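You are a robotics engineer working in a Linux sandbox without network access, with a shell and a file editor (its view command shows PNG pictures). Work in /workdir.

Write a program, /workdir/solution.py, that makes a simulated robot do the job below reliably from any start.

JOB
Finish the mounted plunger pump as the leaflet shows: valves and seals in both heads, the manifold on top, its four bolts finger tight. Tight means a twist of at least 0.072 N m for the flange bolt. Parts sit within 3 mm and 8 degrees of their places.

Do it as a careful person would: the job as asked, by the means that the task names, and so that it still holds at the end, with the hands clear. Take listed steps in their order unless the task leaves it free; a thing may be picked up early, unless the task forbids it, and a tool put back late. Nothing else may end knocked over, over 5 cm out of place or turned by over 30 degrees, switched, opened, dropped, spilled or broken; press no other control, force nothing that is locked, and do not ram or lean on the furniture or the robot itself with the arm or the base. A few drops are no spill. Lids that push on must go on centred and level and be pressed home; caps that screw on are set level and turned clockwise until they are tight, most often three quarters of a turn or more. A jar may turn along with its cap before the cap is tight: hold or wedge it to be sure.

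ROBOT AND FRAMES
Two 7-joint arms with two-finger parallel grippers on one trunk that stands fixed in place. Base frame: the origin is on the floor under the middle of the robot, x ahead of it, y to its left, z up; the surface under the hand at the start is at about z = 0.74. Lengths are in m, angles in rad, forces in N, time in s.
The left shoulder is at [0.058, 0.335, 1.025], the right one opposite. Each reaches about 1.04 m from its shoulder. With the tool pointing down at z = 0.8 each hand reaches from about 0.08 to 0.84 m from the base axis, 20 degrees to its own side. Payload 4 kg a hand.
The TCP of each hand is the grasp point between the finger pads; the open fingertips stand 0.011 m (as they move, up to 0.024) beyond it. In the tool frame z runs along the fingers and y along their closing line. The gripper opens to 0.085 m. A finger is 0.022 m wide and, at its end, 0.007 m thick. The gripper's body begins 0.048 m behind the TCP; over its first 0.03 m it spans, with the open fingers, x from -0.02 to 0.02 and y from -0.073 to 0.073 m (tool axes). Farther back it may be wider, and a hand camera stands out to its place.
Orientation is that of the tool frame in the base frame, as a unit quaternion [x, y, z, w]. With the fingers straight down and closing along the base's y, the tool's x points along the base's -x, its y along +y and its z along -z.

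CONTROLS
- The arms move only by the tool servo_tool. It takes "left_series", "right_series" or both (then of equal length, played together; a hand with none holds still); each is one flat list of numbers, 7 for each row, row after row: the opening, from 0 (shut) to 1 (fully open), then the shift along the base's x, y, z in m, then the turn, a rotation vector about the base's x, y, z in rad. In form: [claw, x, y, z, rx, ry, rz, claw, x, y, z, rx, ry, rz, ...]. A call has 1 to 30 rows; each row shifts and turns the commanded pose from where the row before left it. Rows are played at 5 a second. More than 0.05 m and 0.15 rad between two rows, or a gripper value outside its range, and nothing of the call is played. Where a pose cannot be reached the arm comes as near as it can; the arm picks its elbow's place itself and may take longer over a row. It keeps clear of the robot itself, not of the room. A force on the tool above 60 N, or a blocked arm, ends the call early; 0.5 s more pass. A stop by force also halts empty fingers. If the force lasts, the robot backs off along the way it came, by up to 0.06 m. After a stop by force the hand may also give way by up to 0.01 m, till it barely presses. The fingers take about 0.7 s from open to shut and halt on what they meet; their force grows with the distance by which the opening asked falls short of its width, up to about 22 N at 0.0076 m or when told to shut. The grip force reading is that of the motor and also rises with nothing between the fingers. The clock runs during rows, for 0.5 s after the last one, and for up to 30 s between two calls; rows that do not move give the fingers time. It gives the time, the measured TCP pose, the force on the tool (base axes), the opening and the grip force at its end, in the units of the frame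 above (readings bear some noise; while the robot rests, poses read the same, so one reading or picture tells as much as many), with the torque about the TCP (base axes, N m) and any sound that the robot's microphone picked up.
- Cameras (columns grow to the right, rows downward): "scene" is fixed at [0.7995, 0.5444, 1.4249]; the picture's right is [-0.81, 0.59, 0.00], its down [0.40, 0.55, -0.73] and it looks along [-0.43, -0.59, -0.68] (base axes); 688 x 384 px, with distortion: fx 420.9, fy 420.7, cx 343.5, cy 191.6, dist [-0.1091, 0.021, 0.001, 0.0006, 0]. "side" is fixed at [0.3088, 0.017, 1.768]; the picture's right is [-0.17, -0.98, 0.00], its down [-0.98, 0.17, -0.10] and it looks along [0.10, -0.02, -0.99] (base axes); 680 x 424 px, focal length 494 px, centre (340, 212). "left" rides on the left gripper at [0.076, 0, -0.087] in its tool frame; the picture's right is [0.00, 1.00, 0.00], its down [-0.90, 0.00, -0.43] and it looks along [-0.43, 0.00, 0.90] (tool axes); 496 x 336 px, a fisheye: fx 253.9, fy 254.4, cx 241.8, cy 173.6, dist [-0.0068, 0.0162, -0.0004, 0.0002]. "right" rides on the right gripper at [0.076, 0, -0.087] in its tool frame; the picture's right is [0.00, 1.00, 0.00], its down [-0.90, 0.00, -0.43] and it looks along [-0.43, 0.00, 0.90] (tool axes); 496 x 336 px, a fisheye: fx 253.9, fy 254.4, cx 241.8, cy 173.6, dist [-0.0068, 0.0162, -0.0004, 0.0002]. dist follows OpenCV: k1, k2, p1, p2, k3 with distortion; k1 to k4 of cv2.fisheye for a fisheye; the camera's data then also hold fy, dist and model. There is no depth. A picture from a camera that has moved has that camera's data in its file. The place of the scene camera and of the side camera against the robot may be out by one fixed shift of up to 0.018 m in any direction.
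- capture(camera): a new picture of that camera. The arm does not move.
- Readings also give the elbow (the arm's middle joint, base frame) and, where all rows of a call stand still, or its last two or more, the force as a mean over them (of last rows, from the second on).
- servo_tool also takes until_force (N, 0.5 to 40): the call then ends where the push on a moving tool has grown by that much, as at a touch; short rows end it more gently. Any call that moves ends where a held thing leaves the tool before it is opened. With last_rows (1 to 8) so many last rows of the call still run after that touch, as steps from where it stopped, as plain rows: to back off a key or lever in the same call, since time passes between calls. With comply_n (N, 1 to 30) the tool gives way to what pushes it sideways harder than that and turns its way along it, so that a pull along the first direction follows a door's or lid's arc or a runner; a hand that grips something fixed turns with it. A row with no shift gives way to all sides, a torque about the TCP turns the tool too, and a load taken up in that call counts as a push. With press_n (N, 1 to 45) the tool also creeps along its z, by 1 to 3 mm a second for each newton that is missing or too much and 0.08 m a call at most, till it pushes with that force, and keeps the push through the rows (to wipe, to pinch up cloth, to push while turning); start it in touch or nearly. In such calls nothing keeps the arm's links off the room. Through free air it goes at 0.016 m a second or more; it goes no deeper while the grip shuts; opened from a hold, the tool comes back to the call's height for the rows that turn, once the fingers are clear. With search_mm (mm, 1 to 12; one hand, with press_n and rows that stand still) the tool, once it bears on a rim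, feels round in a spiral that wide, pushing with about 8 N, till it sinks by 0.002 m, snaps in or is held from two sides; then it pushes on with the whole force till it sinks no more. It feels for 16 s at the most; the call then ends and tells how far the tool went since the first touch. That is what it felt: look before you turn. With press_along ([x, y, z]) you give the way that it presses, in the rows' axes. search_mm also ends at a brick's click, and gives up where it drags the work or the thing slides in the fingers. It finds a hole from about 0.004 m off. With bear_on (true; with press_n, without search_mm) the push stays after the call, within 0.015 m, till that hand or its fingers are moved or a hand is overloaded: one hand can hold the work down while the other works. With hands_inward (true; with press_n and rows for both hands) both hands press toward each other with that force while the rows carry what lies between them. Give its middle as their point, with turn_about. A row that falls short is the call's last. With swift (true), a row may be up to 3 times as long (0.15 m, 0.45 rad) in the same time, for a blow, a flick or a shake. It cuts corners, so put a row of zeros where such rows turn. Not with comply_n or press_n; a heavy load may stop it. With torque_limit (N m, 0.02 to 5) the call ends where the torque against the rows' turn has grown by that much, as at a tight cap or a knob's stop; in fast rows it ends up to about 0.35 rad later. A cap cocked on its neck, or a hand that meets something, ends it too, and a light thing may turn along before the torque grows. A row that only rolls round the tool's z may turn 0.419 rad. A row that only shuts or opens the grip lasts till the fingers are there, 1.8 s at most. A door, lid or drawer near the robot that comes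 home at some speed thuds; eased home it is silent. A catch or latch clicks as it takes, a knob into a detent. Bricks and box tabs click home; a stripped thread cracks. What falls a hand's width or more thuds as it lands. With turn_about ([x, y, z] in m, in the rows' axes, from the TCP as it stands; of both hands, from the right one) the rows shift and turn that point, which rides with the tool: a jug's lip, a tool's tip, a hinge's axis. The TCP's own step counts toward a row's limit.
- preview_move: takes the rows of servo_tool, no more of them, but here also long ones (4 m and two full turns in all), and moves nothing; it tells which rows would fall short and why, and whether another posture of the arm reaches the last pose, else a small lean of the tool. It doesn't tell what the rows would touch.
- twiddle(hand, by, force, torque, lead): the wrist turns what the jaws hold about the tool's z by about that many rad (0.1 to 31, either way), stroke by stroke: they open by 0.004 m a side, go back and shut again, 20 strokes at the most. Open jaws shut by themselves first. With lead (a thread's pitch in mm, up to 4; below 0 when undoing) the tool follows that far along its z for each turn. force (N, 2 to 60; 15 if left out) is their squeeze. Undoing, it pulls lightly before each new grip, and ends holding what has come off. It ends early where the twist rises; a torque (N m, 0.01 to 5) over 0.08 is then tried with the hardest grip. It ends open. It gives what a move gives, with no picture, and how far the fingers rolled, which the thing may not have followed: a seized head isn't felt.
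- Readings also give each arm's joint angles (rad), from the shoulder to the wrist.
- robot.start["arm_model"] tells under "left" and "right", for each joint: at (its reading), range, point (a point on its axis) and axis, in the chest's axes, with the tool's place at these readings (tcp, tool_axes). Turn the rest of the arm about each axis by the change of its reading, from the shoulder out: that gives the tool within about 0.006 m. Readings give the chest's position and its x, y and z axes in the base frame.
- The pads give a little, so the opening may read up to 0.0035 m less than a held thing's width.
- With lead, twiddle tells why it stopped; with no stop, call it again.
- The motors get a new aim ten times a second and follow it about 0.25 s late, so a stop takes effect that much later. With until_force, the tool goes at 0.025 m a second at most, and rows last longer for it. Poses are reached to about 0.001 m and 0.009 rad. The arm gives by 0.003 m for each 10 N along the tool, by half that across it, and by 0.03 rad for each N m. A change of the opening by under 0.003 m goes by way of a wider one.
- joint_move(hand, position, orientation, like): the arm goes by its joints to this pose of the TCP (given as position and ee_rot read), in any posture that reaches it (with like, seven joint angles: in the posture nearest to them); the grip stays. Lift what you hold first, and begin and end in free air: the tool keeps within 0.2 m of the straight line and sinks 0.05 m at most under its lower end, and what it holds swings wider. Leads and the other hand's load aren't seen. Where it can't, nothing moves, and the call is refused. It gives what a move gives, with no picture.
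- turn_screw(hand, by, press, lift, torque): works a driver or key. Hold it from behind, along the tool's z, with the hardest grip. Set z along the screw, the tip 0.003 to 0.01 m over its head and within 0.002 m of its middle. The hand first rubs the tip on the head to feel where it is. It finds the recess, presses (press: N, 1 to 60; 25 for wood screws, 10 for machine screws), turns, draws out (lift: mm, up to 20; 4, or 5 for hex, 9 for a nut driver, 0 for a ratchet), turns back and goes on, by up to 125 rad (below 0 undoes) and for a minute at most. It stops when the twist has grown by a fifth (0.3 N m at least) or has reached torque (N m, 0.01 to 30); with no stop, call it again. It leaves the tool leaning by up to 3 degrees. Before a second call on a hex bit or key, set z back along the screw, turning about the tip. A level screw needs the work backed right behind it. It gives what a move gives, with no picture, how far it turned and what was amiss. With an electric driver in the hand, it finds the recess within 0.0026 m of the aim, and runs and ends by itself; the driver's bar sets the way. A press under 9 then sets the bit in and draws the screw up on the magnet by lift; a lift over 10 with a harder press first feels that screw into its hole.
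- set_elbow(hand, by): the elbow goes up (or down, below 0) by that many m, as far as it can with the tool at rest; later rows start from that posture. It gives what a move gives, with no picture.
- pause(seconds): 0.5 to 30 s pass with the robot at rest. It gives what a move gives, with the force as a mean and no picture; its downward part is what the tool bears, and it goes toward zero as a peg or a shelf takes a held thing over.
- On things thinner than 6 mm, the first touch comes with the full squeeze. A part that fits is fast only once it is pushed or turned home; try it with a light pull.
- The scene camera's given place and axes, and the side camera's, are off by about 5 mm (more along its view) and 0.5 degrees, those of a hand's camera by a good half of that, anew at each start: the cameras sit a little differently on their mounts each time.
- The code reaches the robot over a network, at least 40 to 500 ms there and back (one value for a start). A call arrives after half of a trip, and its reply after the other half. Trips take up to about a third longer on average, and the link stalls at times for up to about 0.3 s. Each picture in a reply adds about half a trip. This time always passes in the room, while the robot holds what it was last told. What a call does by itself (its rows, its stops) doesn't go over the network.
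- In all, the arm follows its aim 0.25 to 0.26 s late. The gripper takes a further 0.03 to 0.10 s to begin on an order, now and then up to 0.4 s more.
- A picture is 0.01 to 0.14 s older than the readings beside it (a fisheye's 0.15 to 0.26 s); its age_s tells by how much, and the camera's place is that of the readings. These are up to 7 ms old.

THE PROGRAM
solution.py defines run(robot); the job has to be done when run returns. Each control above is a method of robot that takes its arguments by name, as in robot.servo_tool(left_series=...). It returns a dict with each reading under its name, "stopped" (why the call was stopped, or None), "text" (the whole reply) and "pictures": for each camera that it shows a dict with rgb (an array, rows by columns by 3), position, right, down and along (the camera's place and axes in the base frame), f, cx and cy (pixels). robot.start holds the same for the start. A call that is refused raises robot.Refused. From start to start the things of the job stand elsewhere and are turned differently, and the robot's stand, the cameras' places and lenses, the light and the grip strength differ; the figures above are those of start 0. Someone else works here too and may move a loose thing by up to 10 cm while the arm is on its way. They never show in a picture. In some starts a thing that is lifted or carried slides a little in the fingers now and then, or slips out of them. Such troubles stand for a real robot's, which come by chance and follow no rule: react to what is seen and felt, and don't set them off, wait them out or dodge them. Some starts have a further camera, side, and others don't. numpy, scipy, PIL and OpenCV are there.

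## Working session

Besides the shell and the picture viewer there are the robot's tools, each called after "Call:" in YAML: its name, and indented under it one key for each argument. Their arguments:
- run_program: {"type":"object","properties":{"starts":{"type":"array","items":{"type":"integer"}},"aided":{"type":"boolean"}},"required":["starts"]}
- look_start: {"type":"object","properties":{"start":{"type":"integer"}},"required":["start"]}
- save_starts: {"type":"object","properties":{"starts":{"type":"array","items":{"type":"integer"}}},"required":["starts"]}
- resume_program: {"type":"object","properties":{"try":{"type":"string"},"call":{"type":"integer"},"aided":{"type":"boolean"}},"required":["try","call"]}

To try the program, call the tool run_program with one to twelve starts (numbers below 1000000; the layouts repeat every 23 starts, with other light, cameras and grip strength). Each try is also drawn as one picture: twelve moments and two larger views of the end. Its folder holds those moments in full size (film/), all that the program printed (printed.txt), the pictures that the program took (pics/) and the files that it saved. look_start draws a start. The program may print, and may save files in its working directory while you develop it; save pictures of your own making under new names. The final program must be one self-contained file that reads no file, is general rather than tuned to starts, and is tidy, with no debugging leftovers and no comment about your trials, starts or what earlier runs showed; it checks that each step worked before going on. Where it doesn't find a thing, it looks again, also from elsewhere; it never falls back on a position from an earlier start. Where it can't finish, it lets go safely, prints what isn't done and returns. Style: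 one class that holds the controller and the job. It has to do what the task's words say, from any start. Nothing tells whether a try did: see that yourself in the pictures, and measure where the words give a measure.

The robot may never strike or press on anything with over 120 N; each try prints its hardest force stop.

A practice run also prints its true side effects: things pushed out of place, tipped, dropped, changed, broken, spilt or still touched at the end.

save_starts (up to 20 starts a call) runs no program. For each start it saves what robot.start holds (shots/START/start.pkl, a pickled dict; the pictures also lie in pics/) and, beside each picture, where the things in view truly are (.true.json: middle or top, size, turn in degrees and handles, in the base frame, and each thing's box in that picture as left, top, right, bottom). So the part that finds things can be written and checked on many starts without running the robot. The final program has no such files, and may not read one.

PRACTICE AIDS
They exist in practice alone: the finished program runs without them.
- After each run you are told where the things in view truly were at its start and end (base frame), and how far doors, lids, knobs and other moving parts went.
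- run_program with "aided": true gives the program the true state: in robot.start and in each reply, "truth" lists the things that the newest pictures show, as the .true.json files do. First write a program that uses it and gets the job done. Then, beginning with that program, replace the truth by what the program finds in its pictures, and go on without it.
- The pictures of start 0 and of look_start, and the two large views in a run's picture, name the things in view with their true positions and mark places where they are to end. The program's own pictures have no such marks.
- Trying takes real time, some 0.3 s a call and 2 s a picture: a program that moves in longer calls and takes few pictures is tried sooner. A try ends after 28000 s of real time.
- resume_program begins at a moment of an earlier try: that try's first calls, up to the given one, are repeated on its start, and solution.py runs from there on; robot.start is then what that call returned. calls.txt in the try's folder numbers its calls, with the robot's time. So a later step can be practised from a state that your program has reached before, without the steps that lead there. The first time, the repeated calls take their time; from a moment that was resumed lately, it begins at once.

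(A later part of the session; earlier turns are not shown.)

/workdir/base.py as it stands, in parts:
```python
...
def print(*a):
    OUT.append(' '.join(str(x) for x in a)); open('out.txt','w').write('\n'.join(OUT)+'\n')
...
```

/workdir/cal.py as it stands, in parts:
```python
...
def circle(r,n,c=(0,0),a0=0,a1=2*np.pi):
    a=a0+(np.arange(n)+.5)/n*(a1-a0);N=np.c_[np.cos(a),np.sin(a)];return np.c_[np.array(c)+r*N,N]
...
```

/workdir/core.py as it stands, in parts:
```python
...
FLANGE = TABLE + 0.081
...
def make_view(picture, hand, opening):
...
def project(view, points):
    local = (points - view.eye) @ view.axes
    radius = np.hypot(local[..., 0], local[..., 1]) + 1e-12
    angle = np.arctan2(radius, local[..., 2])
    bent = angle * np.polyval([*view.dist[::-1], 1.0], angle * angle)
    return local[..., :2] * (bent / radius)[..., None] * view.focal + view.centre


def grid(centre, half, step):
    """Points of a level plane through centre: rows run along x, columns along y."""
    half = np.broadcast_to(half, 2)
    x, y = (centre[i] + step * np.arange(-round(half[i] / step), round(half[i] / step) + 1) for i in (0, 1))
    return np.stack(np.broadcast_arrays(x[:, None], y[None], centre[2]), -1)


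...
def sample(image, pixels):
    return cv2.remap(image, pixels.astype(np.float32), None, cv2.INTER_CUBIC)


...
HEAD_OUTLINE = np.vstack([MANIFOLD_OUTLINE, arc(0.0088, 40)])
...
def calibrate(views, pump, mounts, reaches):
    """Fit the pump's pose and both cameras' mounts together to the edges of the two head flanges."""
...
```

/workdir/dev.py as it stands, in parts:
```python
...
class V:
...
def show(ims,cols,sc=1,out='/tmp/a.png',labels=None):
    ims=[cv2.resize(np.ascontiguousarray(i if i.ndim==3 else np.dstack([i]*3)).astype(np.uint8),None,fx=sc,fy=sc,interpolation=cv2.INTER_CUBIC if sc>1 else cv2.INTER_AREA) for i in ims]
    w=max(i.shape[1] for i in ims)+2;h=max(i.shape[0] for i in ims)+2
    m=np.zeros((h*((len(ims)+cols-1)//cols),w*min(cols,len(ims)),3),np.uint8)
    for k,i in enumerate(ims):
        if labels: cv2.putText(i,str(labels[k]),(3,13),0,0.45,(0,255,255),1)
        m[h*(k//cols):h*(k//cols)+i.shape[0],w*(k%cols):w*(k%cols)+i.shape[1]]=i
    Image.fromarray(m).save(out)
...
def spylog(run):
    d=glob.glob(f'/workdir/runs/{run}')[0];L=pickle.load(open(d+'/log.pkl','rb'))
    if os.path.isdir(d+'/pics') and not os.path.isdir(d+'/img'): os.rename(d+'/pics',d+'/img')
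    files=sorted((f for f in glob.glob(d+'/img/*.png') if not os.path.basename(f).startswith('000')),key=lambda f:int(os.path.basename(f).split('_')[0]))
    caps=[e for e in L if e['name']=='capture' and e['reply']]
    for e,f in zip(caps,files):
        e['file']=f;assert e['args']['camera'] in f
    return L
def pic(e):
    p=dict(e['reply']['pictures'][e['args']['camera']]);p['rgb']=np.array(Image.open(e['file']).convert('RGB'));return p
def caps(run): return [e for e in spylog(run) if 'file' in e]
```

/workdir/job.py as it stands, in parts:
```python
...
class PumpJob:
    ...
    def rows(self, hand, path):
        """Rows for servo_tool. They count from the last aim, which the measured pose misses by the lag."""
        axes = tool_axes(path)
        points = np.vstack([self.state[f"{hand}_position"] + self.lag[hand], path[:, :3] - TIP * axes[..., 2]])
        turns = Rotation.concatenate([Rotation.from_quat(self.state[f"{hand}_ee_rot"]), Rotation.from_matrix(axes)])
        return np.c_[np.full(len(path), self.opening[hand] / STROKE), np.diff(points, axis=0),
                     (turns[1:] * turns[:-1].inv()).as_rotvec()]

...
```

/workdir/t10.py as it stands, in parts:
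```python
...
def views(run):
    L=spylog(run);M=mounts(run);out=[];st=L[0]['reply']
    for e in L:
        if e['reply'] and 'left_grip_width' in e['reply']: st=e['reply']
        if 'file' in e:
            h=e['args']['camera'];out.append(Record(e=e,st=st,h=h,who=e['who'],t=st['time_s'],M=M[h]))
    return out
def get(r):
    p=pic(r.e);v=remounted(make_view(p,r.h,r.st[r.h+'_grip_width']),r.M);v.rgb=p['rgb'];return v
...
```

```bash
cd /workdir; grep "Trying\|Not fin" runs/016_*/out.txt | cut -c10-190; echo;  grep -v '#parts\|#pump\|#leaf\|# block\|# dish\|#manifold' runs/016_start264/out.txt | cut -c1-170;
```

```text
start255/out.txt:[  187.8] Trying again: the blue suction valve is not in its seat.
start264/out.txt:[  162.1] Trying again: the left hand did not arrive (stopped in row 14 (left hand): the held thing left the tool; the commanded pose is now the measured one).
start264/out.txt:[  232.6] Trying again: the blue suction valve is not between the fingers.
start264/out.txt:[  301.8] Trying again: the blue suction valve is not between the fingers.
start264/out.txt:[  303.1] Not finished: the left hand did not arrive (stopped in row 3 (left hand): the held thing left the tool; the commanded pose is now the measured one).
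start265/out.txt:[  185.1] Trying again: the white delivery valve is not between the fingers.
start267/out.txt:[  506.4] Trying again: the manifold is not in its seat.
start267/out.txt:[  506.4] Trying again: the manifold cannot be reached.
start267/out.txt:[  805.5] Trying again: no flange bolt is to be seen.
start267/out.txt:[  935.2] Trying again: no flange bolt is to be seen.
start267/out.txt:[ 1082.0] Trying again: no flange bolt is to be seen.
start267/out.txt:[ 1151.1] Trying again: the left hand did not arrive (out of reach).
start267/out.txt:[ 1273.1] Trying again: no flange bolt is to be seen.
start267/out.txt:[ 1518.3] Trying again: no flange bolt is to be seen.
start267/out.txt:[ 1649.5] Trying again: no flange bolt is to be seen.
start267/out.txt:[ 1809.3] Trying again: no flange bolt is to be seen.
start267/out.txt:[ 1954.8] Trying again: no flange bolt is to be seen.
start267/out.txt:[ 2110.9] Trying again: no flange bolt is to be seen.
start267/out.txt:[ 2259.7] Trying again: no flange bolt is to be seen.
start267/out.txt:[ 2341.2] Trying again: the left hand did not arrive (out of reach).
start267/out.txt:[ 2398.0] Trying again: the left hand did not arrive (out of reach).
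start267/out.txt:[ 2522.9] Not finished: a flange bolt is not fitted.
start272/out.txt:[  106.5] Trying again: the blue suction valve is not between the fingers.

[  114.7] #located blue (array([ 0.281 ,  0.0558,  0.76  , -0.    ]), array([-0.2,  0.6,  0. ]))
[  114.7] #plan blue 0.08 [ 0.281  0.056  0.75  -1.745  0.   ] right t0.000 t1.571 o0.000 d0.010 o0.029 c0.000
[  123.5] #at pick [-0.9  0.6 -0.  -4.  -2.6] 0.015
[  132.1] #insert [-1.1 -0.1  0.1  0.5 -2.3]
[  138.7] #touch 0.0
[  141.2] #blue 1.0
[  149.2] #located blue (array([ 0.3011,  0.281 ,  0.7601, -0.    ]), array([0.7, 0.2, 0.1]))
[  149.2] #plan blue 0.08 [0.301 0.281 0.75  1.745 0.   ] left t0.000 t1.571 o0.000 d0.010 o0.029 c0.000
[  158.1] #at pick [-0.1 -0.1 -0.2  2.4  1.3] 0.0148
[  162.1] Trying again: the left hand did not arrive (stopped in row 14 (left hand): the held thing left the tool; the commanded pose is now the measured one).
[  217.6] #located blue None
[  219.9] #located blue None
[  224.0] #located blue (array([ 0.4186,  0.1776,  0.7641, -0.    ]), array([-0.6, -0. ,  0.1]))
[  224.0] #plan blue 0.08 [0.419 0.178 0.754 1.571 0.   ] left t0.000 t1.571 o0.000 d0.010 o0.029 c0.000
[  232.6] #at pick [-1.2 -0.1 -1.   2.8 -5.7] 0.0215
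[  232.6] Trying again: the blue suction valve is not between the fingers.
[  286.2] #located blue None
[  288.5] #located blue (array([ 0.3651,  0.4429,  0.76  , -0.    ]), array([-1.3,  4.9, -0. ]))
[  288.5] #plan blue 0.09 [0.365 0.443 0.75  0.611 0.   ] left t0.000 t1.571 o0.000 d0.010 o0.029 c0.000
[  301.8] #at pick [ 0.8  0.2  4.3 -1.5  1.9] 0.0
[  301.8] Trying again: the blue suction valve is not between the fingers.
[  303.1] Not finished: the left hand did not arrive (stopped in row 3 (left hand): the held thing left the tool; the commanded pose is now the measured one).
```

```bash
cd /workdir; python - <<'E'
import dev,numpy as np
L=dev.spylog('016_start264');t=0
for e in L:
    r=e['reply'] or {};t=r.get('time_s',t)
    if 156<t<170 or 214<t<240 or 284<t<306:
        T=[x for x in r.get('truth') or [] if 'blue' in x['name'] and abs(x['centre'][1]+.221)>.01]
        print(e['n'],round(t,1),e['who'][:30],r.get('left_position'),r.get('left_grip_width'),(r.get('stopped') or '')[8:60],[(x['centre'],x['yaw'],x['tilt']) for x in T], [l for l in r.get('text','').split('\n') if 'sound' in l or 'heard' in l])
print(T[0])
E
```

```text
76 156.7 move<feel<pick<carry<fit [0.3008, 0.281, 0.7737] 0.0293  [([0.301, 0.281, 0.75], 38.0, 0)] []
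77 158.1 still<set_opening<pick<carry<f [0.301, 0.2809, 0.7739] 0.0148  [([0.301, 0.281, 0.75], 38.0, 0)] []
78 158.1 capture<pick<carry<fit<assembl None None  [([0.301, 0.281, 0.75], 38.0, 0)] []
79 162.1 move<glide<travel<lower<insert [0.4987, 0.0448, 0.8662] 0.0001 in row 14 (left hand): the held thing left the tool; [([0.416, 0.176, 0.752], 108.0, 90)] []
80 163.3 still<set_opening<release<put_ [0.4991, 0.0455, 0.8661] 0.0208  [([0.416, 0.176, 0.752], 108.0, 90)] []
81 167.1 move<glide<travel<park<survey [0.3505, 0.4498, 1.0029] 0.0208  [([0.416, 0.176, 0.752], 108.0, 90)] []
106 215.3 move<glide<travel<look<locate [0.5016, 0.194, 0.8263] 0.034  [([0.416, 0.176, 0.752], 108.0, 90)] []
107 215.3 capture<look<locate<prepared<c None None  [([0.416, 0.176, 0.752], 108.0, 90)] []
108 217.6 move<glide<travel<look<locate [0.4444, 0.1292, 0.8397] 0.034  [([0.416, 0.176, 0.752], 108.0, 90)] []
109 217.6 capture<look<locate<prepared<c None None  [([0.416, 0.176, 0.752], 108.0, 90)] []
110 219.9 move<glide<travel<look<locate [0.4494, 0.2267, 0.8308] 0.034  [([0.416, 0.176, 0.752], 108.0, 90)] []
111 219.9 capture<look<locate<prepared<c None None  [([0.416, 0.176, 0.752], 108.0, 90)] []
112 224.0 move<glide<travel<look<locate [0.4618, 0.2177, 0.8297] 0.034  [([0.416, 0.176, 0.752], 108.0, 90)] []
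113 224.0 capture<look<locate<prepared<c None None  [([0.416, 0.176, 0.752], 108.0, 90)] []
114 226.1 move<glide<hover<pick<carry [0.4614, 0.2183, 0.8296] 0.034  [([0.416, 0.176, 0.752], 108.0, 90)] []
115 227.8 move<glide<travel<hover<pick [0.4198, 0.1779, 0.8256] 0.0286  [([0.416, 0.176, 0.752], 108.0, 90)] []
116 227.8 capture<pick<carry<fit<assembl None None  [([0.416, 0.176, 0.752], 108.0, 90)] []
117 231.4 move<feel<pick<carry<fit [0.4174, 0.1776, 0.7766] 0.0286  [([0.416, 0.176, 0.752], 108.0, 90)] []
118 232.6 still<set_opening<pick<carry<f [0.4175, 0.1776, 0.7771] 0.0215  [([0.417, 0.175, 0.751], 102.0, 90)] []
119 236.4 move<glide<travel<park<survey [0.3525, 0.4495, 1.0018] 0.0203  [([0.352, 0.447, 0.976], 88.0, 90)] []
120 239.6 move<overview<survey<fit<assem [0.5016, 0.3303, 1.0493] 0.0344  [([0.362, 0.442, 0.748], 108.0, 90)] ['heard: thud']
146 286.2 move<glide<travel<look<locate [0.4106, 0.4033, 0.8341] 0.0343  [([0.362, 0.442, 0.748], 108.0, 90)] []
147 286.2 capture<look<locate<prepared<c None None  [([0.362, 0.442, 0.748], 108.0, 90)] []
148 288.5 move<glide<travel<look<locate [0.3496, 0.49, 0.8355] 0.0342  [([0.362, 0.442, 0.748], 108.0, 90)] []
149 288.5 capture<look<locate<prepared<c None None  [([0.362, 0.442, 0.748], 108.0, 90)] []
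150 290.6 move<glide<hover<pick<carry [0.3491, 0.489, 0.8364] 0.0345  [([0.362, 0.442, 0.748], 108.0, 90)] []
151 292.2 move<glide<travel<hover<pick [0.3656, 0.4433, 0.8245] 0.0294  [([0.362, 0.442, 0.748], 108.0, 90)] []
152 292.2 capture<pick<carry<fit<assembl None None  [([0.362, 0.442, 0.748], 108.0, 90)] []
153 296.0 move<feel<pick<carry<fit [0.3649, 0.443, 0.7742] 0.0294  [([0.362, 0.442, 0.748], 108.0, 90)] []
154 301.8 still<set_opening<pick<carry<f [0.3658, 0.4431, 0.7783] 0.0  [([0.362, 0.441, 0.747], 125.0, 90)] []
155 303.1 move<glide<travel<park<survey [0.3653, 0.4429, 0.7957] 0.0 in row 3 (left hand): the held thing left the tool;  [([0.363, 0.441, 0.747], 125.0, 90)] []
{'name': 'blue suction valve', 'centre': [0.363, 0.441, 0.747], 'size': [0.015, 0.015, 0.02], 'yaw': 125.0, 'tilt': 90, 'foot_top_z': [0.737, 0.758]}
```

```bash
cd /workdir; sed -n '/#plan manifold/,$p' runs/016_start267/out.txt | awk -F'[][]' '$2<1160' | cut -c1-260 | grep -v '# block\|# dish'; grep -B8 -A8 "not in its seat" runs/016_start255/out.txt | cut -c1-200 | grep -v '# block\|# dish'
```

```text
[  407.0] #plan manifold 2.07 [ 0.528 -0.093  0.75   3.3    0.   ] left t0.000 t-1.571 o0.058 d0.014 o0.029 c0.400
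[  418.8] #at pick [ 0.4 -0.2 -0.9  6.2  4.1] 0.0148
[  424.2] #slid [-0.01552914 -0.05795555  0.        ] [ 0.56996226 -0.14260549  0.76400196 -1.41281972]
[  434.5] #located manifold (array([ 0.5701, -0.1436,  0.764 , -1.404 ]), array([ 0.1, -1. ,  0. ]))
[  434.5] #plan manifold 0.33 [ 0.533 -0.15   0.75   3.308  0.   ] left t0.000 t-1.571 o0.038 d0.014 o0.029 c0.000
[  444.7] #at pick [ 0.6  0.2 -0.3 -0.7 -3.8] 0.015
[  454.5] #insert [-0.2 -0.3  4.6  3.5  1.4]
[  464.3] #search [ -3.9  -0.4  -0.1   0.6 -11.3] : it sank and bears again, or is held from two sides; the comm
[  479.4] #touch -0.7
[  500.9] #touch -0.7
[  506.4] #seated [-1.8 -1.8 -3.3  4.8]
[  506.4] Trying again: the manifold is not in its seat.
[  506.4] Trying again: the manifold cannot be reached.
[  547.8] #manifold [ 0.466  -0.2265  0.764   1.4137] 0.18
[  547.8] #parts bolt [ 0.75  -0.205] 0.67 bolt [ 0.464 -0.275] 0.54 bolt [ 0.478 -0.214] 0.52 bolt [ 0.456 -0.323] 0.51 white [ 0.732 -0.54 ] 0.37 white [ 0.776 -0.12 ] 0.36 bolt [ 0.723 -0.526] 0.32 bolt [ 0.596 -0.016] 0.32
[  587.8] #manifold [ 0.466  -0.2265  0.764   1.4137] 0.18
[  587.8] #parts bolt [ 0.75  -0.205] 0.64 bolt [ 0.464 -0.275] 0.48 bolt [ 0.478 -0.214] 0.48 bolt [ 0.456 -0.323] 0.44 white [ 0.732 -0.541] 0.39 white [ 0.776 -0.12 ] 0.34 bolt [ 0.723 -0.527] 0.33 bolt [ 0.596 -0.016] 0.32 white [ 0.701 -0.552] 0.30
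[  647.8] #manifold [ 0.466  -0.2265  0.764   1.4137] 0.17
[  647.8] #parts bolt [ 0.75  -0.206] 0.69 bolt [ 0.464 -0.275] 0.45 bolt [ 0.478 -0.214] 0.44 bolt [ 0.456 -0.323] 0.44 bolt [ 0.599 -0.004] 0.39 white [ 0.732 -0.541] 0.39 bolt [ 0.723 -0.527] 0.33 bolt [ 0.572 -0.04 ] 0.31 white [ 0.701 -0.552] 0.30
[  690.3] #touch -0.6
[  710.8] #touch -0.8
[  716.6] #seated [-2.2  0.5 -0.1  3.2]
[  727.9] #located bolt (array([ 0.4637, -0.2785,  0.7819,  0.5785]), array([ 0.1, -3.7, -0.1]))
[  727.9] #plan bolt 0.11 [ 0.464 -0.278  0.771 -2.039  0.   ] right t0.000 t1.571 o0.000 d0.011 o0.027 c0.000
[  738.0] #at pick [ 0.  -0.5 -0.1 -1.   1.7] 0.0131
[  748.4] #insert [-1.5  0.3 22.4 -4.4  3.7]
[  753.9] #search [ -0.1  -0.6  -1.   -4.4 -22.8] ): it sank and bears again, or is held from two sides; the com
[  761.6] #touch -0.1
[  770.3] #located bolt None
[  773.4] #located bolt None
[  778.2] #located bolt (array([ 0.7473, -0.2066,  0.7819,  0.7654]), array([-3.1, -0.2, -0.1]))
[  778.2] #plan bolt 0.82 [ 0.747 -0.207  0.771 -4.994  0.14 ] right t0.140 t1.571 o0.000 d0.011 o0.027 c0.698
[  788.2] #at pick [ 0.   0.3 -0.5  6.   0.4] 0.013
[  797.7] #insert [-0.  -0.9 -0.8 -2.9 -3.3]
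[  805.5] #touch -0.1
[  805.5] Trying again: no flange bolt is to be seen.
[  844.9] #parts bolt [ 0.458 -0.32 ] 0.54 bolt [ 0.478 -0.214] 0.50 bolt [ 0.596 -0.02 ] 0.39 white [ 0.734 -0.541] 0.36 white [ 0.776 -0.119] 0.33 bolt [ 0.724 -0.527] 0.31 bolt [ 0.323 -0.376] 0.30 bolt [ 0.323 -0.233] 0.30
[  879.0] #parts bolt [ 0.478 -0.214] 0.45 bolt [ 0.458 -0.322] 0.43 bolt [ 0.596 -0.02 ] 0.39 white [ 0.734 -0.541] 0.36 white [ 0.776 -0.12 ] 0.32 bolt [ 0.725 -0.527] 0.31 bolt [ 0.323 -0.233] 0.30
[  935.2] #parts bolt [ 0.458 -0.322] 0.43 bolt [ 0.478 -0.214] 0.42 white [ 0.734 -0.541] 0.36 bolt [ 0.596 -0.02 ] 0.35 bolt [ 0.599 -0.005] 0.33 bolt [ 0.725 -0.527] 0.31
[  935.2] Trying again: no flange bolt is to be seen.
[  998.7] #parts bolt [ 0.456 -0.322] 0.52 bolt [ 0.478 -0.214] 0.49 bolt [ 0.594 -0.02 ] 0.37 white [ 0.732 -0.54 ] 0.37 bolt [ 0.323 -0.377] 0.33 white [ 0.774 -0.12 ] 0.33 bolt [ 0.723 -0.526] 0.32 bolt [0.323 0.407] 0.31 bolt [0.322 0.263] 0.31
[ 1033.3] #parts bolt [ 0.478 -0.214] 0.45 bolt [ 0.456 -0.323] 0.42 bolt [ 0.594 -0.02 ] 0.37 white [ 0.734 -0.54 ] 0.36 white [ 0.774 -0.121] 0.32 bolt [0.322 0.263] 0.31 bolt [ 0.724 -0.527] 0.30 bolt [ 0.323 -0.377] 0.30
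[ 1082.0] #parts bolt [ 0.456 -0.323] 0.42 bolt [ 0.478 -0.214] 0.42 white [ 0.734 -0.54 ] 0.36 bolt [ 0.596 -0.02 ] 0.32 bolt [ 0.599 -0.004] 0.31 bolt [ 0.724 -0.527] 0.30
[ 1082.0] Trying again: no flange bolt is to be seen.
[ 1134.8] #parts bolt [ 0.478 -0.214] 0.52 bolt [ 0.456 -0.322] 0.50 white [ 0.732 -0.54 ] 0.38 bolt [ 0.594 -0.02 ] 0.35 white [ 0.776 -0.121] 0.34 bolt [ 0.323 -0.233] 0.32 bolt [ 0.323 -0.377] 0.32 bolt [ 0.599 -0.005] 0.31 bolt [ 0.722 -0.526] 0.31 bolt [0
[ 1151.1] Trying again: the left hand did not arrive (out of reach).
[  141.7] #insert [0.8 0.5 0.4 0.4 1.8]
[  147.9] #touch -0.2
[  150.4] #blue 1.0
[  162.9] #located blue (array([0.6265, 0.1126, 0.7602, 0.    ]), array([-0.3, -0.2,  0.2]))
[  162.9] #plan blue 6.11 [ 0.627  0.118  0.75   1.571 -0.785] left t-0.785 t1.571 o0.005 d0.010 o0.029 c4.927
[  175.4] #at pick [ 1.  -0.3  1.2 -2.9  3.1] 0.0148
[  181.2] #insert [-0.5 -0.2  0.4  3.  -1.4]
[  187.8] #touch 9.8
[  187.8] Trying again: the blue suction valve is not in its seat.
[  192.9] #located blue (array([ 0.6266,  0.0701,  0.8301, -0.    ]), array([ 2.3, -1.6, -0.7]))
[  192.9] #plan blue 1.26 [0.627 0.07  0.824 1.571 0.   ] left t0.000 t1.571 o0.000 d0.006 o0.029 c1.200
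[  200.3] #at pick [ 0.4 -0.8 -0.5  0.   2.8] 0.0152
[  205.2] #insert [ 0.6  0.4 10.3  0.4 -0. ]
[  212.9] #search [ 1.8 -0.1 -0.6  7.5  0. ] : it sank and bears again, or is held from two sides; the comm
[  220.4] #touch 0.0
[  223.0] #blue 1.0
[  234.6] #located white (array([ 0.55  ,  0.0828,  0.759 , -0.    ]), array([-0.,  0., -0.]))
```

```bash
cd /workdir; cat t10.py; head -5 runs/016_start267/out.txt | cut -c1-400; python - <<'E'
import dev,numpy as np
C=dev.caps('016_start267')
t=0
L=dev.spylog('016_start267')
for e in L:
    t=(e['reply'] or {}).get('time_s',t); e['t']=t
C=[e for e in L if 'file' in e]
sel=[C[3],C[5],C[7]]+[e for e in C if 765<e['t']<780][:3]
dev.show([dev.pic(e)['rgb'] for e in sel],3,1,labels=[round(e['t']) for e in sel])
E
```

```text
from dev import *
import core,re
from core import *
def mounts(run):
    s=[l for l in open(f'/workdir/runs/{run}/out.txt') if 'array' in l and 'pump' in l][0]
    M=[np.array(eval(m))/1000 for m in re.findall(r'array\((\[.*?\])\)',s)]
    return dict(zip(SIDE,M))
def views(run):
    L=spylog(run);M=mounts(run);out=[];st=L[0]['reply']
    for e in L:
        if e['reply'] and 'left_grip_width' in e['reply']: st=e['reply']
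        if 'file' in e:
            h=e['args']['camera'];out.append(Record(e=e,st=st,h=h,who=e['who'],t=st['time_s'],M=M[h]))
    return out
def get(r):
    p=pic(r.e);v=remounted(make_view(p,r.h,r.st[r.h+'_grip_width']),r.M);v.rgb=p['rgb'];return v
def truth(r,name): return [x for x in (r.e['reply'].get('truth') or r.st.get('truth') or []) if name in x['name']]
if __name__=='__main__':
    R=views('013_start133');ims=[];lab=[]
    for r in R:
        T=truth(r,'block')
        if not T: continue
        c=np.r_[T[0]['centre'][:2],.768];v=get(r)
        if np.linalg.norm(v.eye-c)>.24: continue
        P=grid(c,.06,.0004);ims.append(sample(v.rgb,project(v,P)));lab.append(f"{r.t:.0f} {r.who[:12]} {T[0]['yaw']}")
    show(ims[:10],5,1,labels=lab);print(T)
[   39.8] #pump [0.6235 0.054  0.821  0.    ] 0.59
[   39.8] #leaflet [ 0.798   0.084   0.74   -0.1047] 0.87
[   95.3] #pump [0.6268 0.0508 0.821  0.0022] [array([-2.1,  0.7, -1.3, -4.1, -1.4,  0.6]), array([-0.6, -0.5, -1.5, -6.4,  6.9, -2. ])] [72, 63, 44, 17, 0, 40, 17, 69, 86, 32, 87, 65, 38, 14, 17, 9, 17, 23, 27, 19, 5, 10]
[   95.3] # block [ 0.5575 -0.2475  0.768   0.    ] 0.61
[   95.3] # dish [0.481  0.3705 0.753  0.    ] 0.75
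```

View /tmp/a.png

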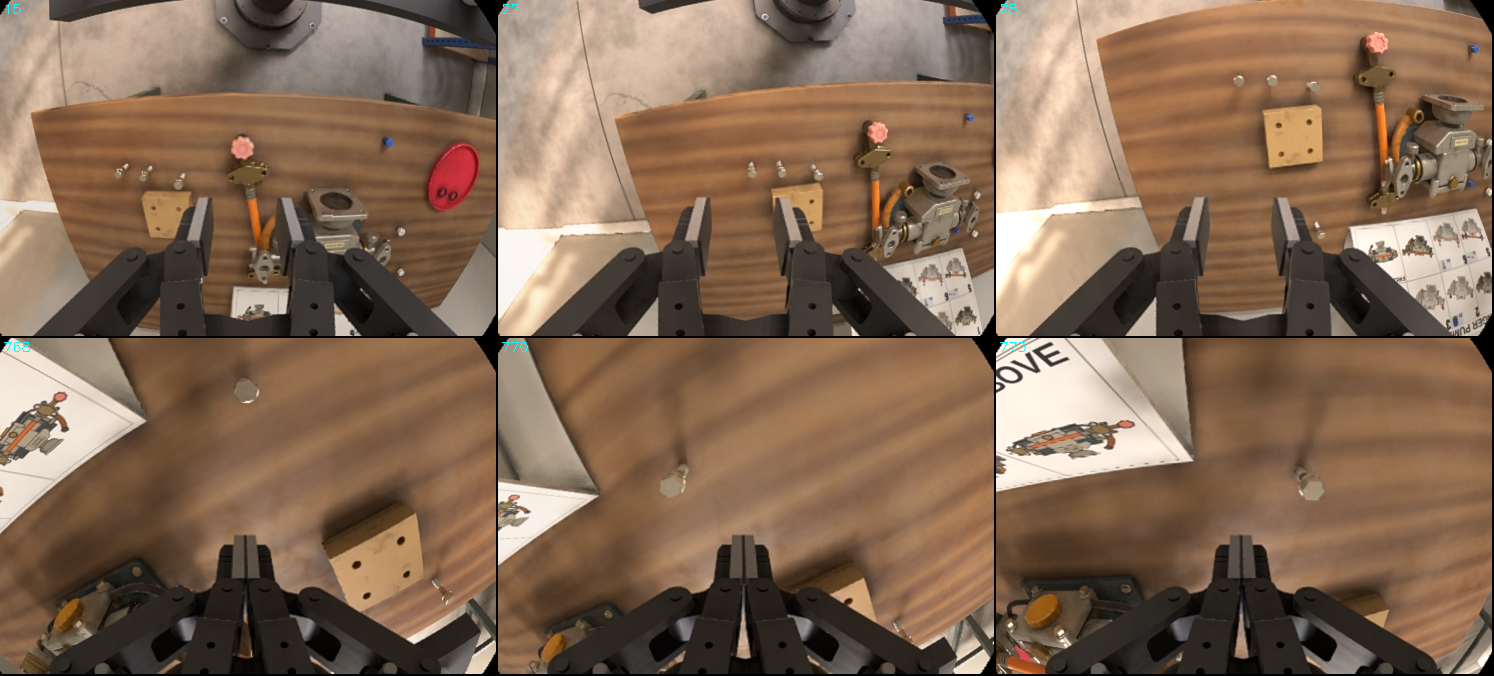

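```bash
cd /workdir; for d in runs/015_* runs/016_*; do echo -n "$(basename $d) "; grep '#pump.*array' $d/out.txt | sed 's/.*#pump//; s/array//g; s/\[(\[.*\])\]//' | awk '{print}' | cut -c1-150; done; python - <<'E'
from t10 import *
R=views('016_start267');ims=[];lab=[]
for r in R[12:22]:
    v=get(r);heads=[np.array([.625,.05+s*.121,FLANGE]) for s in (1,-1)];c=min(heads,key=lambda h:np.linalg.norm(h-v.eye))
    P=grid(c,.045,.0003);im=sample(v.rgb,project(v,P)).copy()
    pts=HEAD_OUTLINE[:,:2]
    for p in pts: cv2.circle(im,(int(round(150+p[1]/.0003)),int(round(150+p[0]/.0003))),0,(0,255,0),-1)
    ims.append(im);lab.append(f"{r.t:.0f} {r.h}")
show(ims,5,1,labels=lab)
E
```

```text
015_start232  [ 6.245e-01 -4.990e-02  8.210e-01 -2.000e-04]  [47, 17, 39, 1, 18, 48, 72, 76, 85, 96, 44, 92, 41, 43, 74, 41, 44, 46, 45, 51, 43, 38]
015_start233  [5.251e-01 3.497e-01 8.210e-01 8.000e-04]  [88, 41, 0, 75, 44, 0, 81, 0, 84, 0, 86, 42, 46, 43, 82, 42, 46, 38, 43, 36, 42, 45]
015_start237  [6.251e-01 8.000e-04 8.210e-01 9.000e-04]  [71, 68, 46, 32, 29, 38, 75, 82, 84, 54, 44, 76, 42, 46, 44, 44, 47, 38, 41, 52, 32, 42]
015_start238  [ 5.747e-01  1.000e-03  8.210e-01 -5.000e-04]  [47, 90, 51, 42, 47, 50, 73, 83, 86, 43, 43, 87, 37, 47, 73, 42, 47, 43, 38, 50, 43, 41]
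015_start240  [ 5.744e-01 -5.010e-02  8.210e-01 -6.000e-04]  [37, 63, 35, 0, 22, 41, 73, 77, 72, 69, 29, 70, 40, 37, 52, 40, 40, 41, 39, 47, 32, 39]
015_start241  [ 5.254e-01 -1.006e-01  8.210e-01  1.000e-04]  [40, 69, 41, 0, 43, 41, 78, 73, 78, 51, 38, 78, 34, 41, 72, 38, 40, 31, 43, 45, 31, 38]
015_start242  [ 6.25e-01 -6.00e-04  8.21e-01  7.00e-04]  [66, 77, 40, 31, 28, 46, 70, 92, 78, 76, 35, 93, 37, 40, 54, 35, 39, 43, 46, 54, 43, 44]
015_start244  [0.6241 0.0503 0.821  0.001 ]  [81, 78, 48, 27, 3, 44, 19, 68, 94, 41, 82, 85, 38, 47, 69, 39, 47, 43, 42, 55, 44, 43]
015_start245  [0.6238 0.1013 0.821  0.0016]  [59, 47, 42, 0, 0, 53, 14, 42, 77, 41, 91, 83, 39, 32, 25, 7, 17, 11, 13, 11, 10, 14]
015_start247  [ 6.249e-01  1.008e-01  8.210e-01 -2.000e-04]  [63, 48, 46, 0, 0, 58, 17, 40, 83, 42, 91, 84, 39, 46, 68, 41, 42, 42, 46, 34, 37, 45]
015_start248  [ 6.253e-01 -5.030e-02  8.210e-01 -2.000e-04]  [48, 13, 34, 3, 18, 40, 68, 71, 87, 86, 46, 82, 42, 48, 81, 42, 45, 40, 47, 46, 44, 40]
015_start249  [5.755e-01 5.000e-04 8.210e-01 1.300e-03]  [45, 91, 48, 43, 46, 46, 93, 67, 51, 50, 37, 92, 30, 47, 42, 45, 46, 48, 44, 63, 45, 45]
016_start255  [ 6.242e-01 -4.940e-02  8.210e-01 -4.000e-04]  [46, 15, 42, 3, 24, 47, 71, 75, 94, 96, 47, 92, 41, 48, 67, 38, 46, 47, 46, 61, 44, 42]
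016_start256  [5.247e-01 3.495e-01 8.210e-01 6.000e-04]  [92, 44, 0, 80, 47, 0, 91, 0, 97, 0, 91, 44, 48, 48, 84, 45, 45, 48, 42, 41, 34, 48]
016_start260  [ 6.245e-01 -4.000e-04  8.210e-01  6.000e-04]  [70, 66, 48, 28, 30, 36, 77, 69, 89, 57, 45, 66, 46, 47, 37, 39, 45, 31, 33, 40, 29, 38]
016_start261  [5.741e-01 2.000e-04 8.210e-01 2.000e-04]  [57, 93, 48, 47, 45, 50, 86, 93, 83, 58, 45, 94, 38, 46, 73, 33, 45, 45, 46, 55, 42, 47]
016_start263  [ 0.5749 -0.0505  0.821   0.0011]  [44, 71, 40, 0, 38, 45, 92, 87, 85, 84, 45, 83, 40, 47, 80, 45, 48, 42, 42, 50, 44, 45]
016_start264  [ 5.252e-01 -9.900e-02  8.210e-01 -1.000e-04]  [43, 84, 38, 0, 45, 42, 91, 82, 91, 57, 48, 87, 45, 38, 77, 46, 46, 38, 46, 46, 36, 42]
016_start265  [ 6.247e-01  3.000e-04  8.210e-01 -4.000e-04]  [77, 75, 45, 32, 32, 43, 80, 93, 92, 74, 46, 89, 35, 47, 61, 42, 47, 44, 44, 60, 42, 42]
016_start267  [0.6268 0.0508 0.821  0.0022]  [72, 63, 44, 17, 0, 40, 17, 69, 86, 32, 87, 65, 38, 14, 17, 9, 17, 23, 27, 19, 5, 10]
016_start268  [ 6.245e-01  1.003e-01  8.210e-01 -2.000e-04]  [61, 55, 42, 0, 0, 65, 16, 46, 89, 46, 90, 87, 46, 43, 78, 48, 47, 46, 48, 40, 42, 47]
016_start270  [6.253e-01 1.000e-01 8.210e-01 3.000e-04]  [58, 54, 46, 0, 0, 59, 9, 45, 77, 45, 74, 92, 32, 41, 67, 39, 42, 44, 46, 42, 41, 46]
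016_start271  [ 6.245e-01 -5.040e-02  8.210e-01  8.000e-04]  [48, 19, 42, 2, 20, 45, 76, 76, 89, 92, 45, 93, 42, 44, 71, 40, 47, 42, 48, 58, 35, 46]
016_start272  [ 5.744e-01  1.000e-04  8.210e-01 -5.000e-04]  [53, 85, 49, 40, 47, 42, 89, 87, 92, 51, 47, 83, 40, 47, 61, 43, 48, 33, 44, 48, 43, 42]
```

View /tmp/a.png

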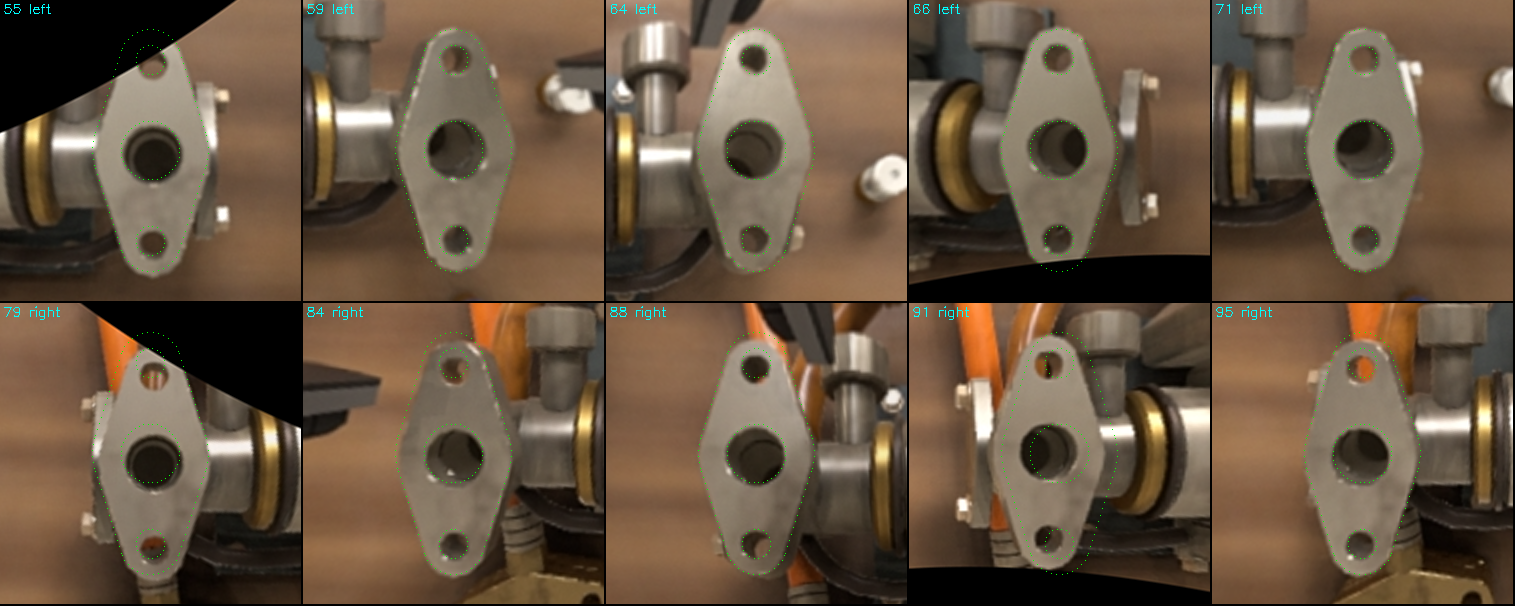

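```bash
cd /workdir; python - <<'E'
from t10 import *
np.set_printoptions(precision=1,suppress=True,linewidth=200)
for run in ('016_start267','015_start245','016_start268','015_start244'):
    R=views(run);L=spylog(run);print(run)
    for r in R[12:22]:
        p=r.e['reply']['pictures'][r.h];A=Rotation.from_quat(r.st[r.h+'_ee_rot']).as_matrix()
        eye=np.array(r.st[r.h+'_position'])+A@[.076,0,-.087]
        mv=L[r.e['n']-1];rows=np.reshape(mv['args'][r.h+'_series'],(-1,7))
        print(r.h,round(r.t,1),p.get('age_s'),(np.array(p['position'])-eye)*1000,np.array(p['along'])@A*1000,len(rows),np.abs(rows[-4:,1:4]).max(1)*1000,np.abs(rows[-4:,4:]).max(1)*100,round(mv['reply']['time_s']-[x for x in L[:mv['n']] if 'time_s' in x['reply']][-1]['reply']['time_s']-.2*len(rows),2))
print(r.e['reply'].keys(),p)
E
```

```text
016_start267
left 54.8 0.182 [ 0.1 -0.5 -0.5] [-431.5   -0.8  902.1] 8 [27.7 27.7  0.   0. ] [5.8 5.8 0.  0. ] 1.2
left 59.1 0.152 [ 0.7 -0.3 -0.8] [-429.1   -0.8  903.4] 12 [12.3 12.3  0.   0. ] [13. 13.  0.  0.] 1.9
left 63.5 0.16 [ 1.  -0.4 -0.4] [-428.3    1.5  903.7] 12 [5.8 5.8 0.  0. ] [13. 13.  0.  0.] 2.0
left 66.5 0.163 [ 0.3 -0.2 -0.8] [-428.8    2.2  903.4] 5 [29.9 29.9  0.   0. ] [0.1 0.1 0.  0. ] 2.0
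left 70.9 0.157 [ 0.7 -0.6 -0.5] [-429.4   -0.9  903.1] 12 [2.6 2.6 0.  0. ] [13. 13.  0.  0.] 2.0
right 79.2 0.229 [ 0.3  0.2 -0.2] [-431.5   -0.4  902.1] 15 [27.2 27.2  0.   0. ] [3. 3. 0. 0.] 1.1
right 83.6 0.223 [ 0.8  0.3 -0.5] [-430.6    2.3  902.5] 12 [12.2 12.2  0.   0. ] [12.9 12.9  0.   0. ] 2.0
right 88.0 0.25 [0.6 0.1 0.1] [-427.6    1.8  904. ] 12 [5.9 5.9 0.  0. ] [13.1 13.1  0.   0. ] 2.0
right 91.0 0.246 [ 1.   0.1 -0.3] [-428.5    0.9  903.5] 5 [30.5 30.5  0.   0. ] [0.1 0.1 0.  0. ] 2.0
right 95.3 0.247 [ 0.8  0.3 -0.2] [-432.     1.8  901.9] 12 [2.6 2.6 0.  0. ] [13. 13.  0.  0.] 1.9
015_start245
left 59.9 0.242 [-0.9  0.  -0.7] [-428.4   -0.5  903.6] 7 [33. 33.  0.  0.] [7. 7. 0. 0.] 0.8
left 63.5 0.213 [-0.4 -0.5 -0.4] [-429.7    2.7  902.9] 12 [12.3 12.3  0.   0. ] [12.9 12.9  0.   0. ] 1.2
left 67.1 0.222 [-0.2 -0.4 -0.7] [-431.     0.7  902.3] 12 [5.9 5.9 0.  0. ] [13.1 13.1  0.   0. ] 1.2
left 69.3 0.215 [-0.2 -0.5 -0.5] [-432.4    0.6  901.7] 5 [30.5 30.5  0.   0. ] [0.1 0.1 0.  0. ] 1.2
left 73.0 0.233 [-0.5 -0.5 -0.8] [-430.7    3.2  902.6] 12 [2.5 2.5 0.  0. ] [13. 13.  0.  0.] 1.3
right 80.2 0.183 [-0.9 -0.2 -0.5] [-429.5   -2.1  903.1] 16 [29.1 29.1  0.   0. ] [2.9 2.9 0.  0. ] 0.9
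right 83.8 0.188 [-0.3  0.1 -0.4] [-431.5   -1.5  902.1] 12 [6.7 6.7 0.  0. ] [13. 13.  0.  0.] 1.2
right 87.0 0.183 [-0.4  0.  -0.1] [-430.6    0.7  902.5] 10 [15.1 15.1  0.   0. ] [11.9 11.9  0.   0. ] 1.2
right 89.4 0.193 [-0.3  0.1 -0.1] [-432.     3.2  901.9] 6 [13.6 13.6  0.   0. ] [8.7 8.7 0.  0. ] 1.2
right 93.0 0.205 [-0.6  0.2 -0.5] [-432.6   -1.4  901.6] 12 [11.7 11.6  0.   0. ] [13. 13.  0.  0.] 1.2
016_start268
left 59.3 0.207 [-0.5  0.4 -0.3] [-429.8   -0.5  903. ] 7 [33.3 33.3  0.   0. ] [7. 7. 0. 0.] 1.0
left 63.4 0.191 [ 0.   0.1 -0.9] [-430.1    0.6  902.9] 12 [12. 12.  0.  0.] [13. 13.  0.  0.] 1.7
left 67.4 0.196 [ 0.2  0.4 -0.3] [-430.9    0.8  902.3] 12 [6. 6. 0. 0.] [13. 13.  0.  0.] 1.6
left 70.0 0.197 [ 0.3  0.3 -0.6] [-430.9    0.7  902.4] 5 [29.8 29.8  0.   0. ] [0.1 0.1 0.  0. ] 1.6
left 74.0 0.212 [-0.   0.1  0.1] [-428.5    1.6  903.6] 12 [2.3 2.3 0.  0. ] [13. 13.  0.  0.] 1.6
right 81.8 0.225 [-0.4  0.7  0. ] [-430.8   -0.9  902.5] 16 [28.7 28.7  0.   0. ] [2.8 2.8 0.  0. ] 1.1
right 85.8 0.239 [-0.   0.7 -0.3] [-431.9   -1.1  902. ] 12 [6.4 6.4 0.  0. ] [13. 13.  0.  0.] 1.6
right 89.3 0.246 [-0.1  0.7 -0.4] [-430.9    1.5  902.4] 10 [15.2 15.2  0.   0. ] [11.9 11.9  0.   0. ] 1.5
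right 92.1 0.256 [ 0.1  0.7 -0.3] [-430.5    2.   902.6] 6 [14.1 14.1  0.   0. ] [8.7 8.7 0.  0. ] 1.6
right 96.1 0.247 [-0.5  0.9 -0.2] [-431.1    0.6  902.2] 12 [11.8 11.7  0.   0. ] [13. 13.  0.  0.] 1.6
015_start244
left 46.8 0.204 [-0.9  0.1 -0.7] [-429.1    1.   903.2] 8 [27.6 27.6  0.   0. ] [5.9 5.9 0.  0. ] 1.0
left 50.7 0.199 [-0.4 -0.  -0.8] [-430.4    1.9  902.7] 12 [12.3 12.3  0.   0. ] [12.9 12.9  0.   0. ] 1.5
left 54.6 0.211 [-0.4 -0.3 -0.6] [-432.3   -1.2  901.7] 12 [5.9 5.9 0.  0. ] [13. 13.  0.  0.] 1.5
left 57.1 0.199 [-0.2 -0.1 -0.4] [-433.3   -0.5  901.3] 5 [30.6 30.6  0.   0. ] [0.1 0.1 0.  0. ] 1.5
left 61.1 0.22 [-0.4  0.2 -0.5] [-430.2    2.7  902.8] 12 [2.8 2.8 0.  0. ] [13. 13.  0.  0.] 1.6
right 68.8 0.168 [-0.8 -0.  -0.6] [-428.1   -0.5  903.7] 15 [26.7 26.7  0.   0. ] [3.1 3.1 0.  0. ] 1.0
right 72.8 0.166 [-0.4 -0.   0.3] [-430.    -0.4  902.8] 12 [12.3 12.3  0.   0. ] [13. 13.  0.  0.] 1.6
right 76.8 0.187 [-0.1  0.  -0. ] [-431.3    0.7  902.2] 12 [6.1 6.1 0.  0. ] [13. 13.  0.  0.] 1.6
right 79.3 0.185 [-0.1  0.1 -0.2] [-432.7    0.   901.5] 5 [30.5 30.5  0.   0. ] [0.1 0.1 0.  0. ] 1.5
right 83.2 0.19 [-0.7  0.2 -0.2] [-429.9   -1.2  903. ] 12 [2.6 2.6 0.  0. ] [13. 13.  0.  0.] 1.5
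dict_keys(['stopped', 'text', 'taken', 'truth', 'pictures']) {'position': array([ 0.6, -0. ,  1. ]), 'right': array([ 1. , -0.2,  0. ]), 'down': array([-0.2, -0.9,  0.4]), 'along': array([-0.1, -0.4, -0.9]), 'f': 253.9, 'cx': 241.8, 'cy': 173.6, 'fy': 254.4, 'dist': array([-0.,  0., -0.,  0.]), 'model': 'fisheye', 'age_s': 0.19}
```

```bash
cd /workdir; cat > t13.py <<'E'
from t10 import *
import time,sys
from scipy.optimize import least_squares
np.set_printoptions(precision=1,suppress=True,linewidth=200)
def raw(r): return make_view(pic(r.e),r.h,r.st[r.h+'_grip_width'])
def first(run):
    s=[l for l in open(f'runs/{run}/out.txt') if '#pump' in l][0]
    return np.array([float(x) for x in s.split('[')[2].split(']')[0].split()])
if __name__=='__main__':
  for run in ('016_start267','015_start245'):
    R=views(run);V=[raw(r) for r in R[:22]];p0=first(run)
    for dz in (-.008,-.004,0,.004,.008):
        m=np.array([0,0,dz,0,0,0]);t=time.time()
        p,M,_=calibrate(V[:12],p0,dict(left=m,right=m),(5,4,3,2,1.5))
        p,M,f=calibrate(V,p,M,(8,6,4,3,2,1.5))
        print(dz,p*1000,M['left']*1000,M['right']*1000,[int(x.mean()*100) for x in f[12:]],round(time.time()-t,1))
E
python t13.py
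```

```text
-0.008 [625.7  49.9 821.    0.5] [-2.7 -0.1 -1.7 -3.7 -1.8  0.9] [-1.7  1.3 -5.8 -0.6  2.6 -5. ] [34, 44, 61, 44, 48, 39, 42, 61, 42, 46] 2.3
-0.004 [625.7  49.9 821.    0.5] [-2.7 -0.1 -1.7 -3.6 -1.8  0.9] [-1.7  1.3 -5.8 -0.5  2.6 -5. ] [34, 44, 61, 44, 48, 39, 42, 61, 42, 46] 2.0
0 [626.8  50.8 821.    2.2] [-2.1  0.7 -1.3 -4.1 -1.4  0.6] [-0.6 -0.5 -1.5 -6.4  6.9 -2. ] [38, 14, 17, 9, 17, 23, 27, 19, 5, 10] 2.1
0.004 [626.3  49.7 821.    5. ] [-2.5 -0.5 -1.9 -5.2 -1.8 -0.9] [  2.4  -0.3   7.8 -14.8  -0.4   1.8] [36, 41, 55, 42, 45, 8, 18, 14, 7, 11] 2.2
0.008 [626.   49.7 821.    2.3] [-2.5 -0.4 -1.9 -4.4 -2.   0.1] [  2.2   1.2  13.  -14.1   1.8   3.2] [37, 42, 61, 43, 46, 8, 17, 9, 9, 15] 2.8
-0.008 [624.   99.8 821.   -0.2] [-3.5  0.5 -3.2  1.9 -3.   0.3] [-1.2  1.2 -4.1 -1.4  2.8  5. ] [40, 46, 65, 46, 45, 44, 46, 42, 42, 46] 2.7
-0.004 [624.   99.8 821.   -0.1] [-3.5  0.5 -3.2  1.9 -3.   0.3] [-1.2  1.2 -4.  -1.3  2.8  5.1] [40, 46, 65, 46, 45, 44, 46, 42, 42, 46] 3.3
0 [623.8 101.3 821.    1.6] [-2.7  2.4 -5.   5.2  0.5  1.7] [-3.2  3.6  0.4  6.8 14.2  5.9] [39, 32, 25, 7, 17, 11, 13, 11, 10, 14] 3.6
0.004 [623.6 102.8 821.   -0.2] [-1.1  2.5 -3.8  5.9 -0.9  2.1] [-1.2  1.2  4.9 -1.7 -0.   1.4] [42, 8, 23, 10, 9, 12, 12, 11, 11, 13] 2.5
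0.008 [625.5 103.9 821.    3.6] [-0.8  3.8 -3.1  5.   0.4  0.3] [-2.2  2.3  7.8  2.9  3.   8.9] [40, 11, 25, 9, 10, 13, 17, 11, 9, 17] 2.0
```

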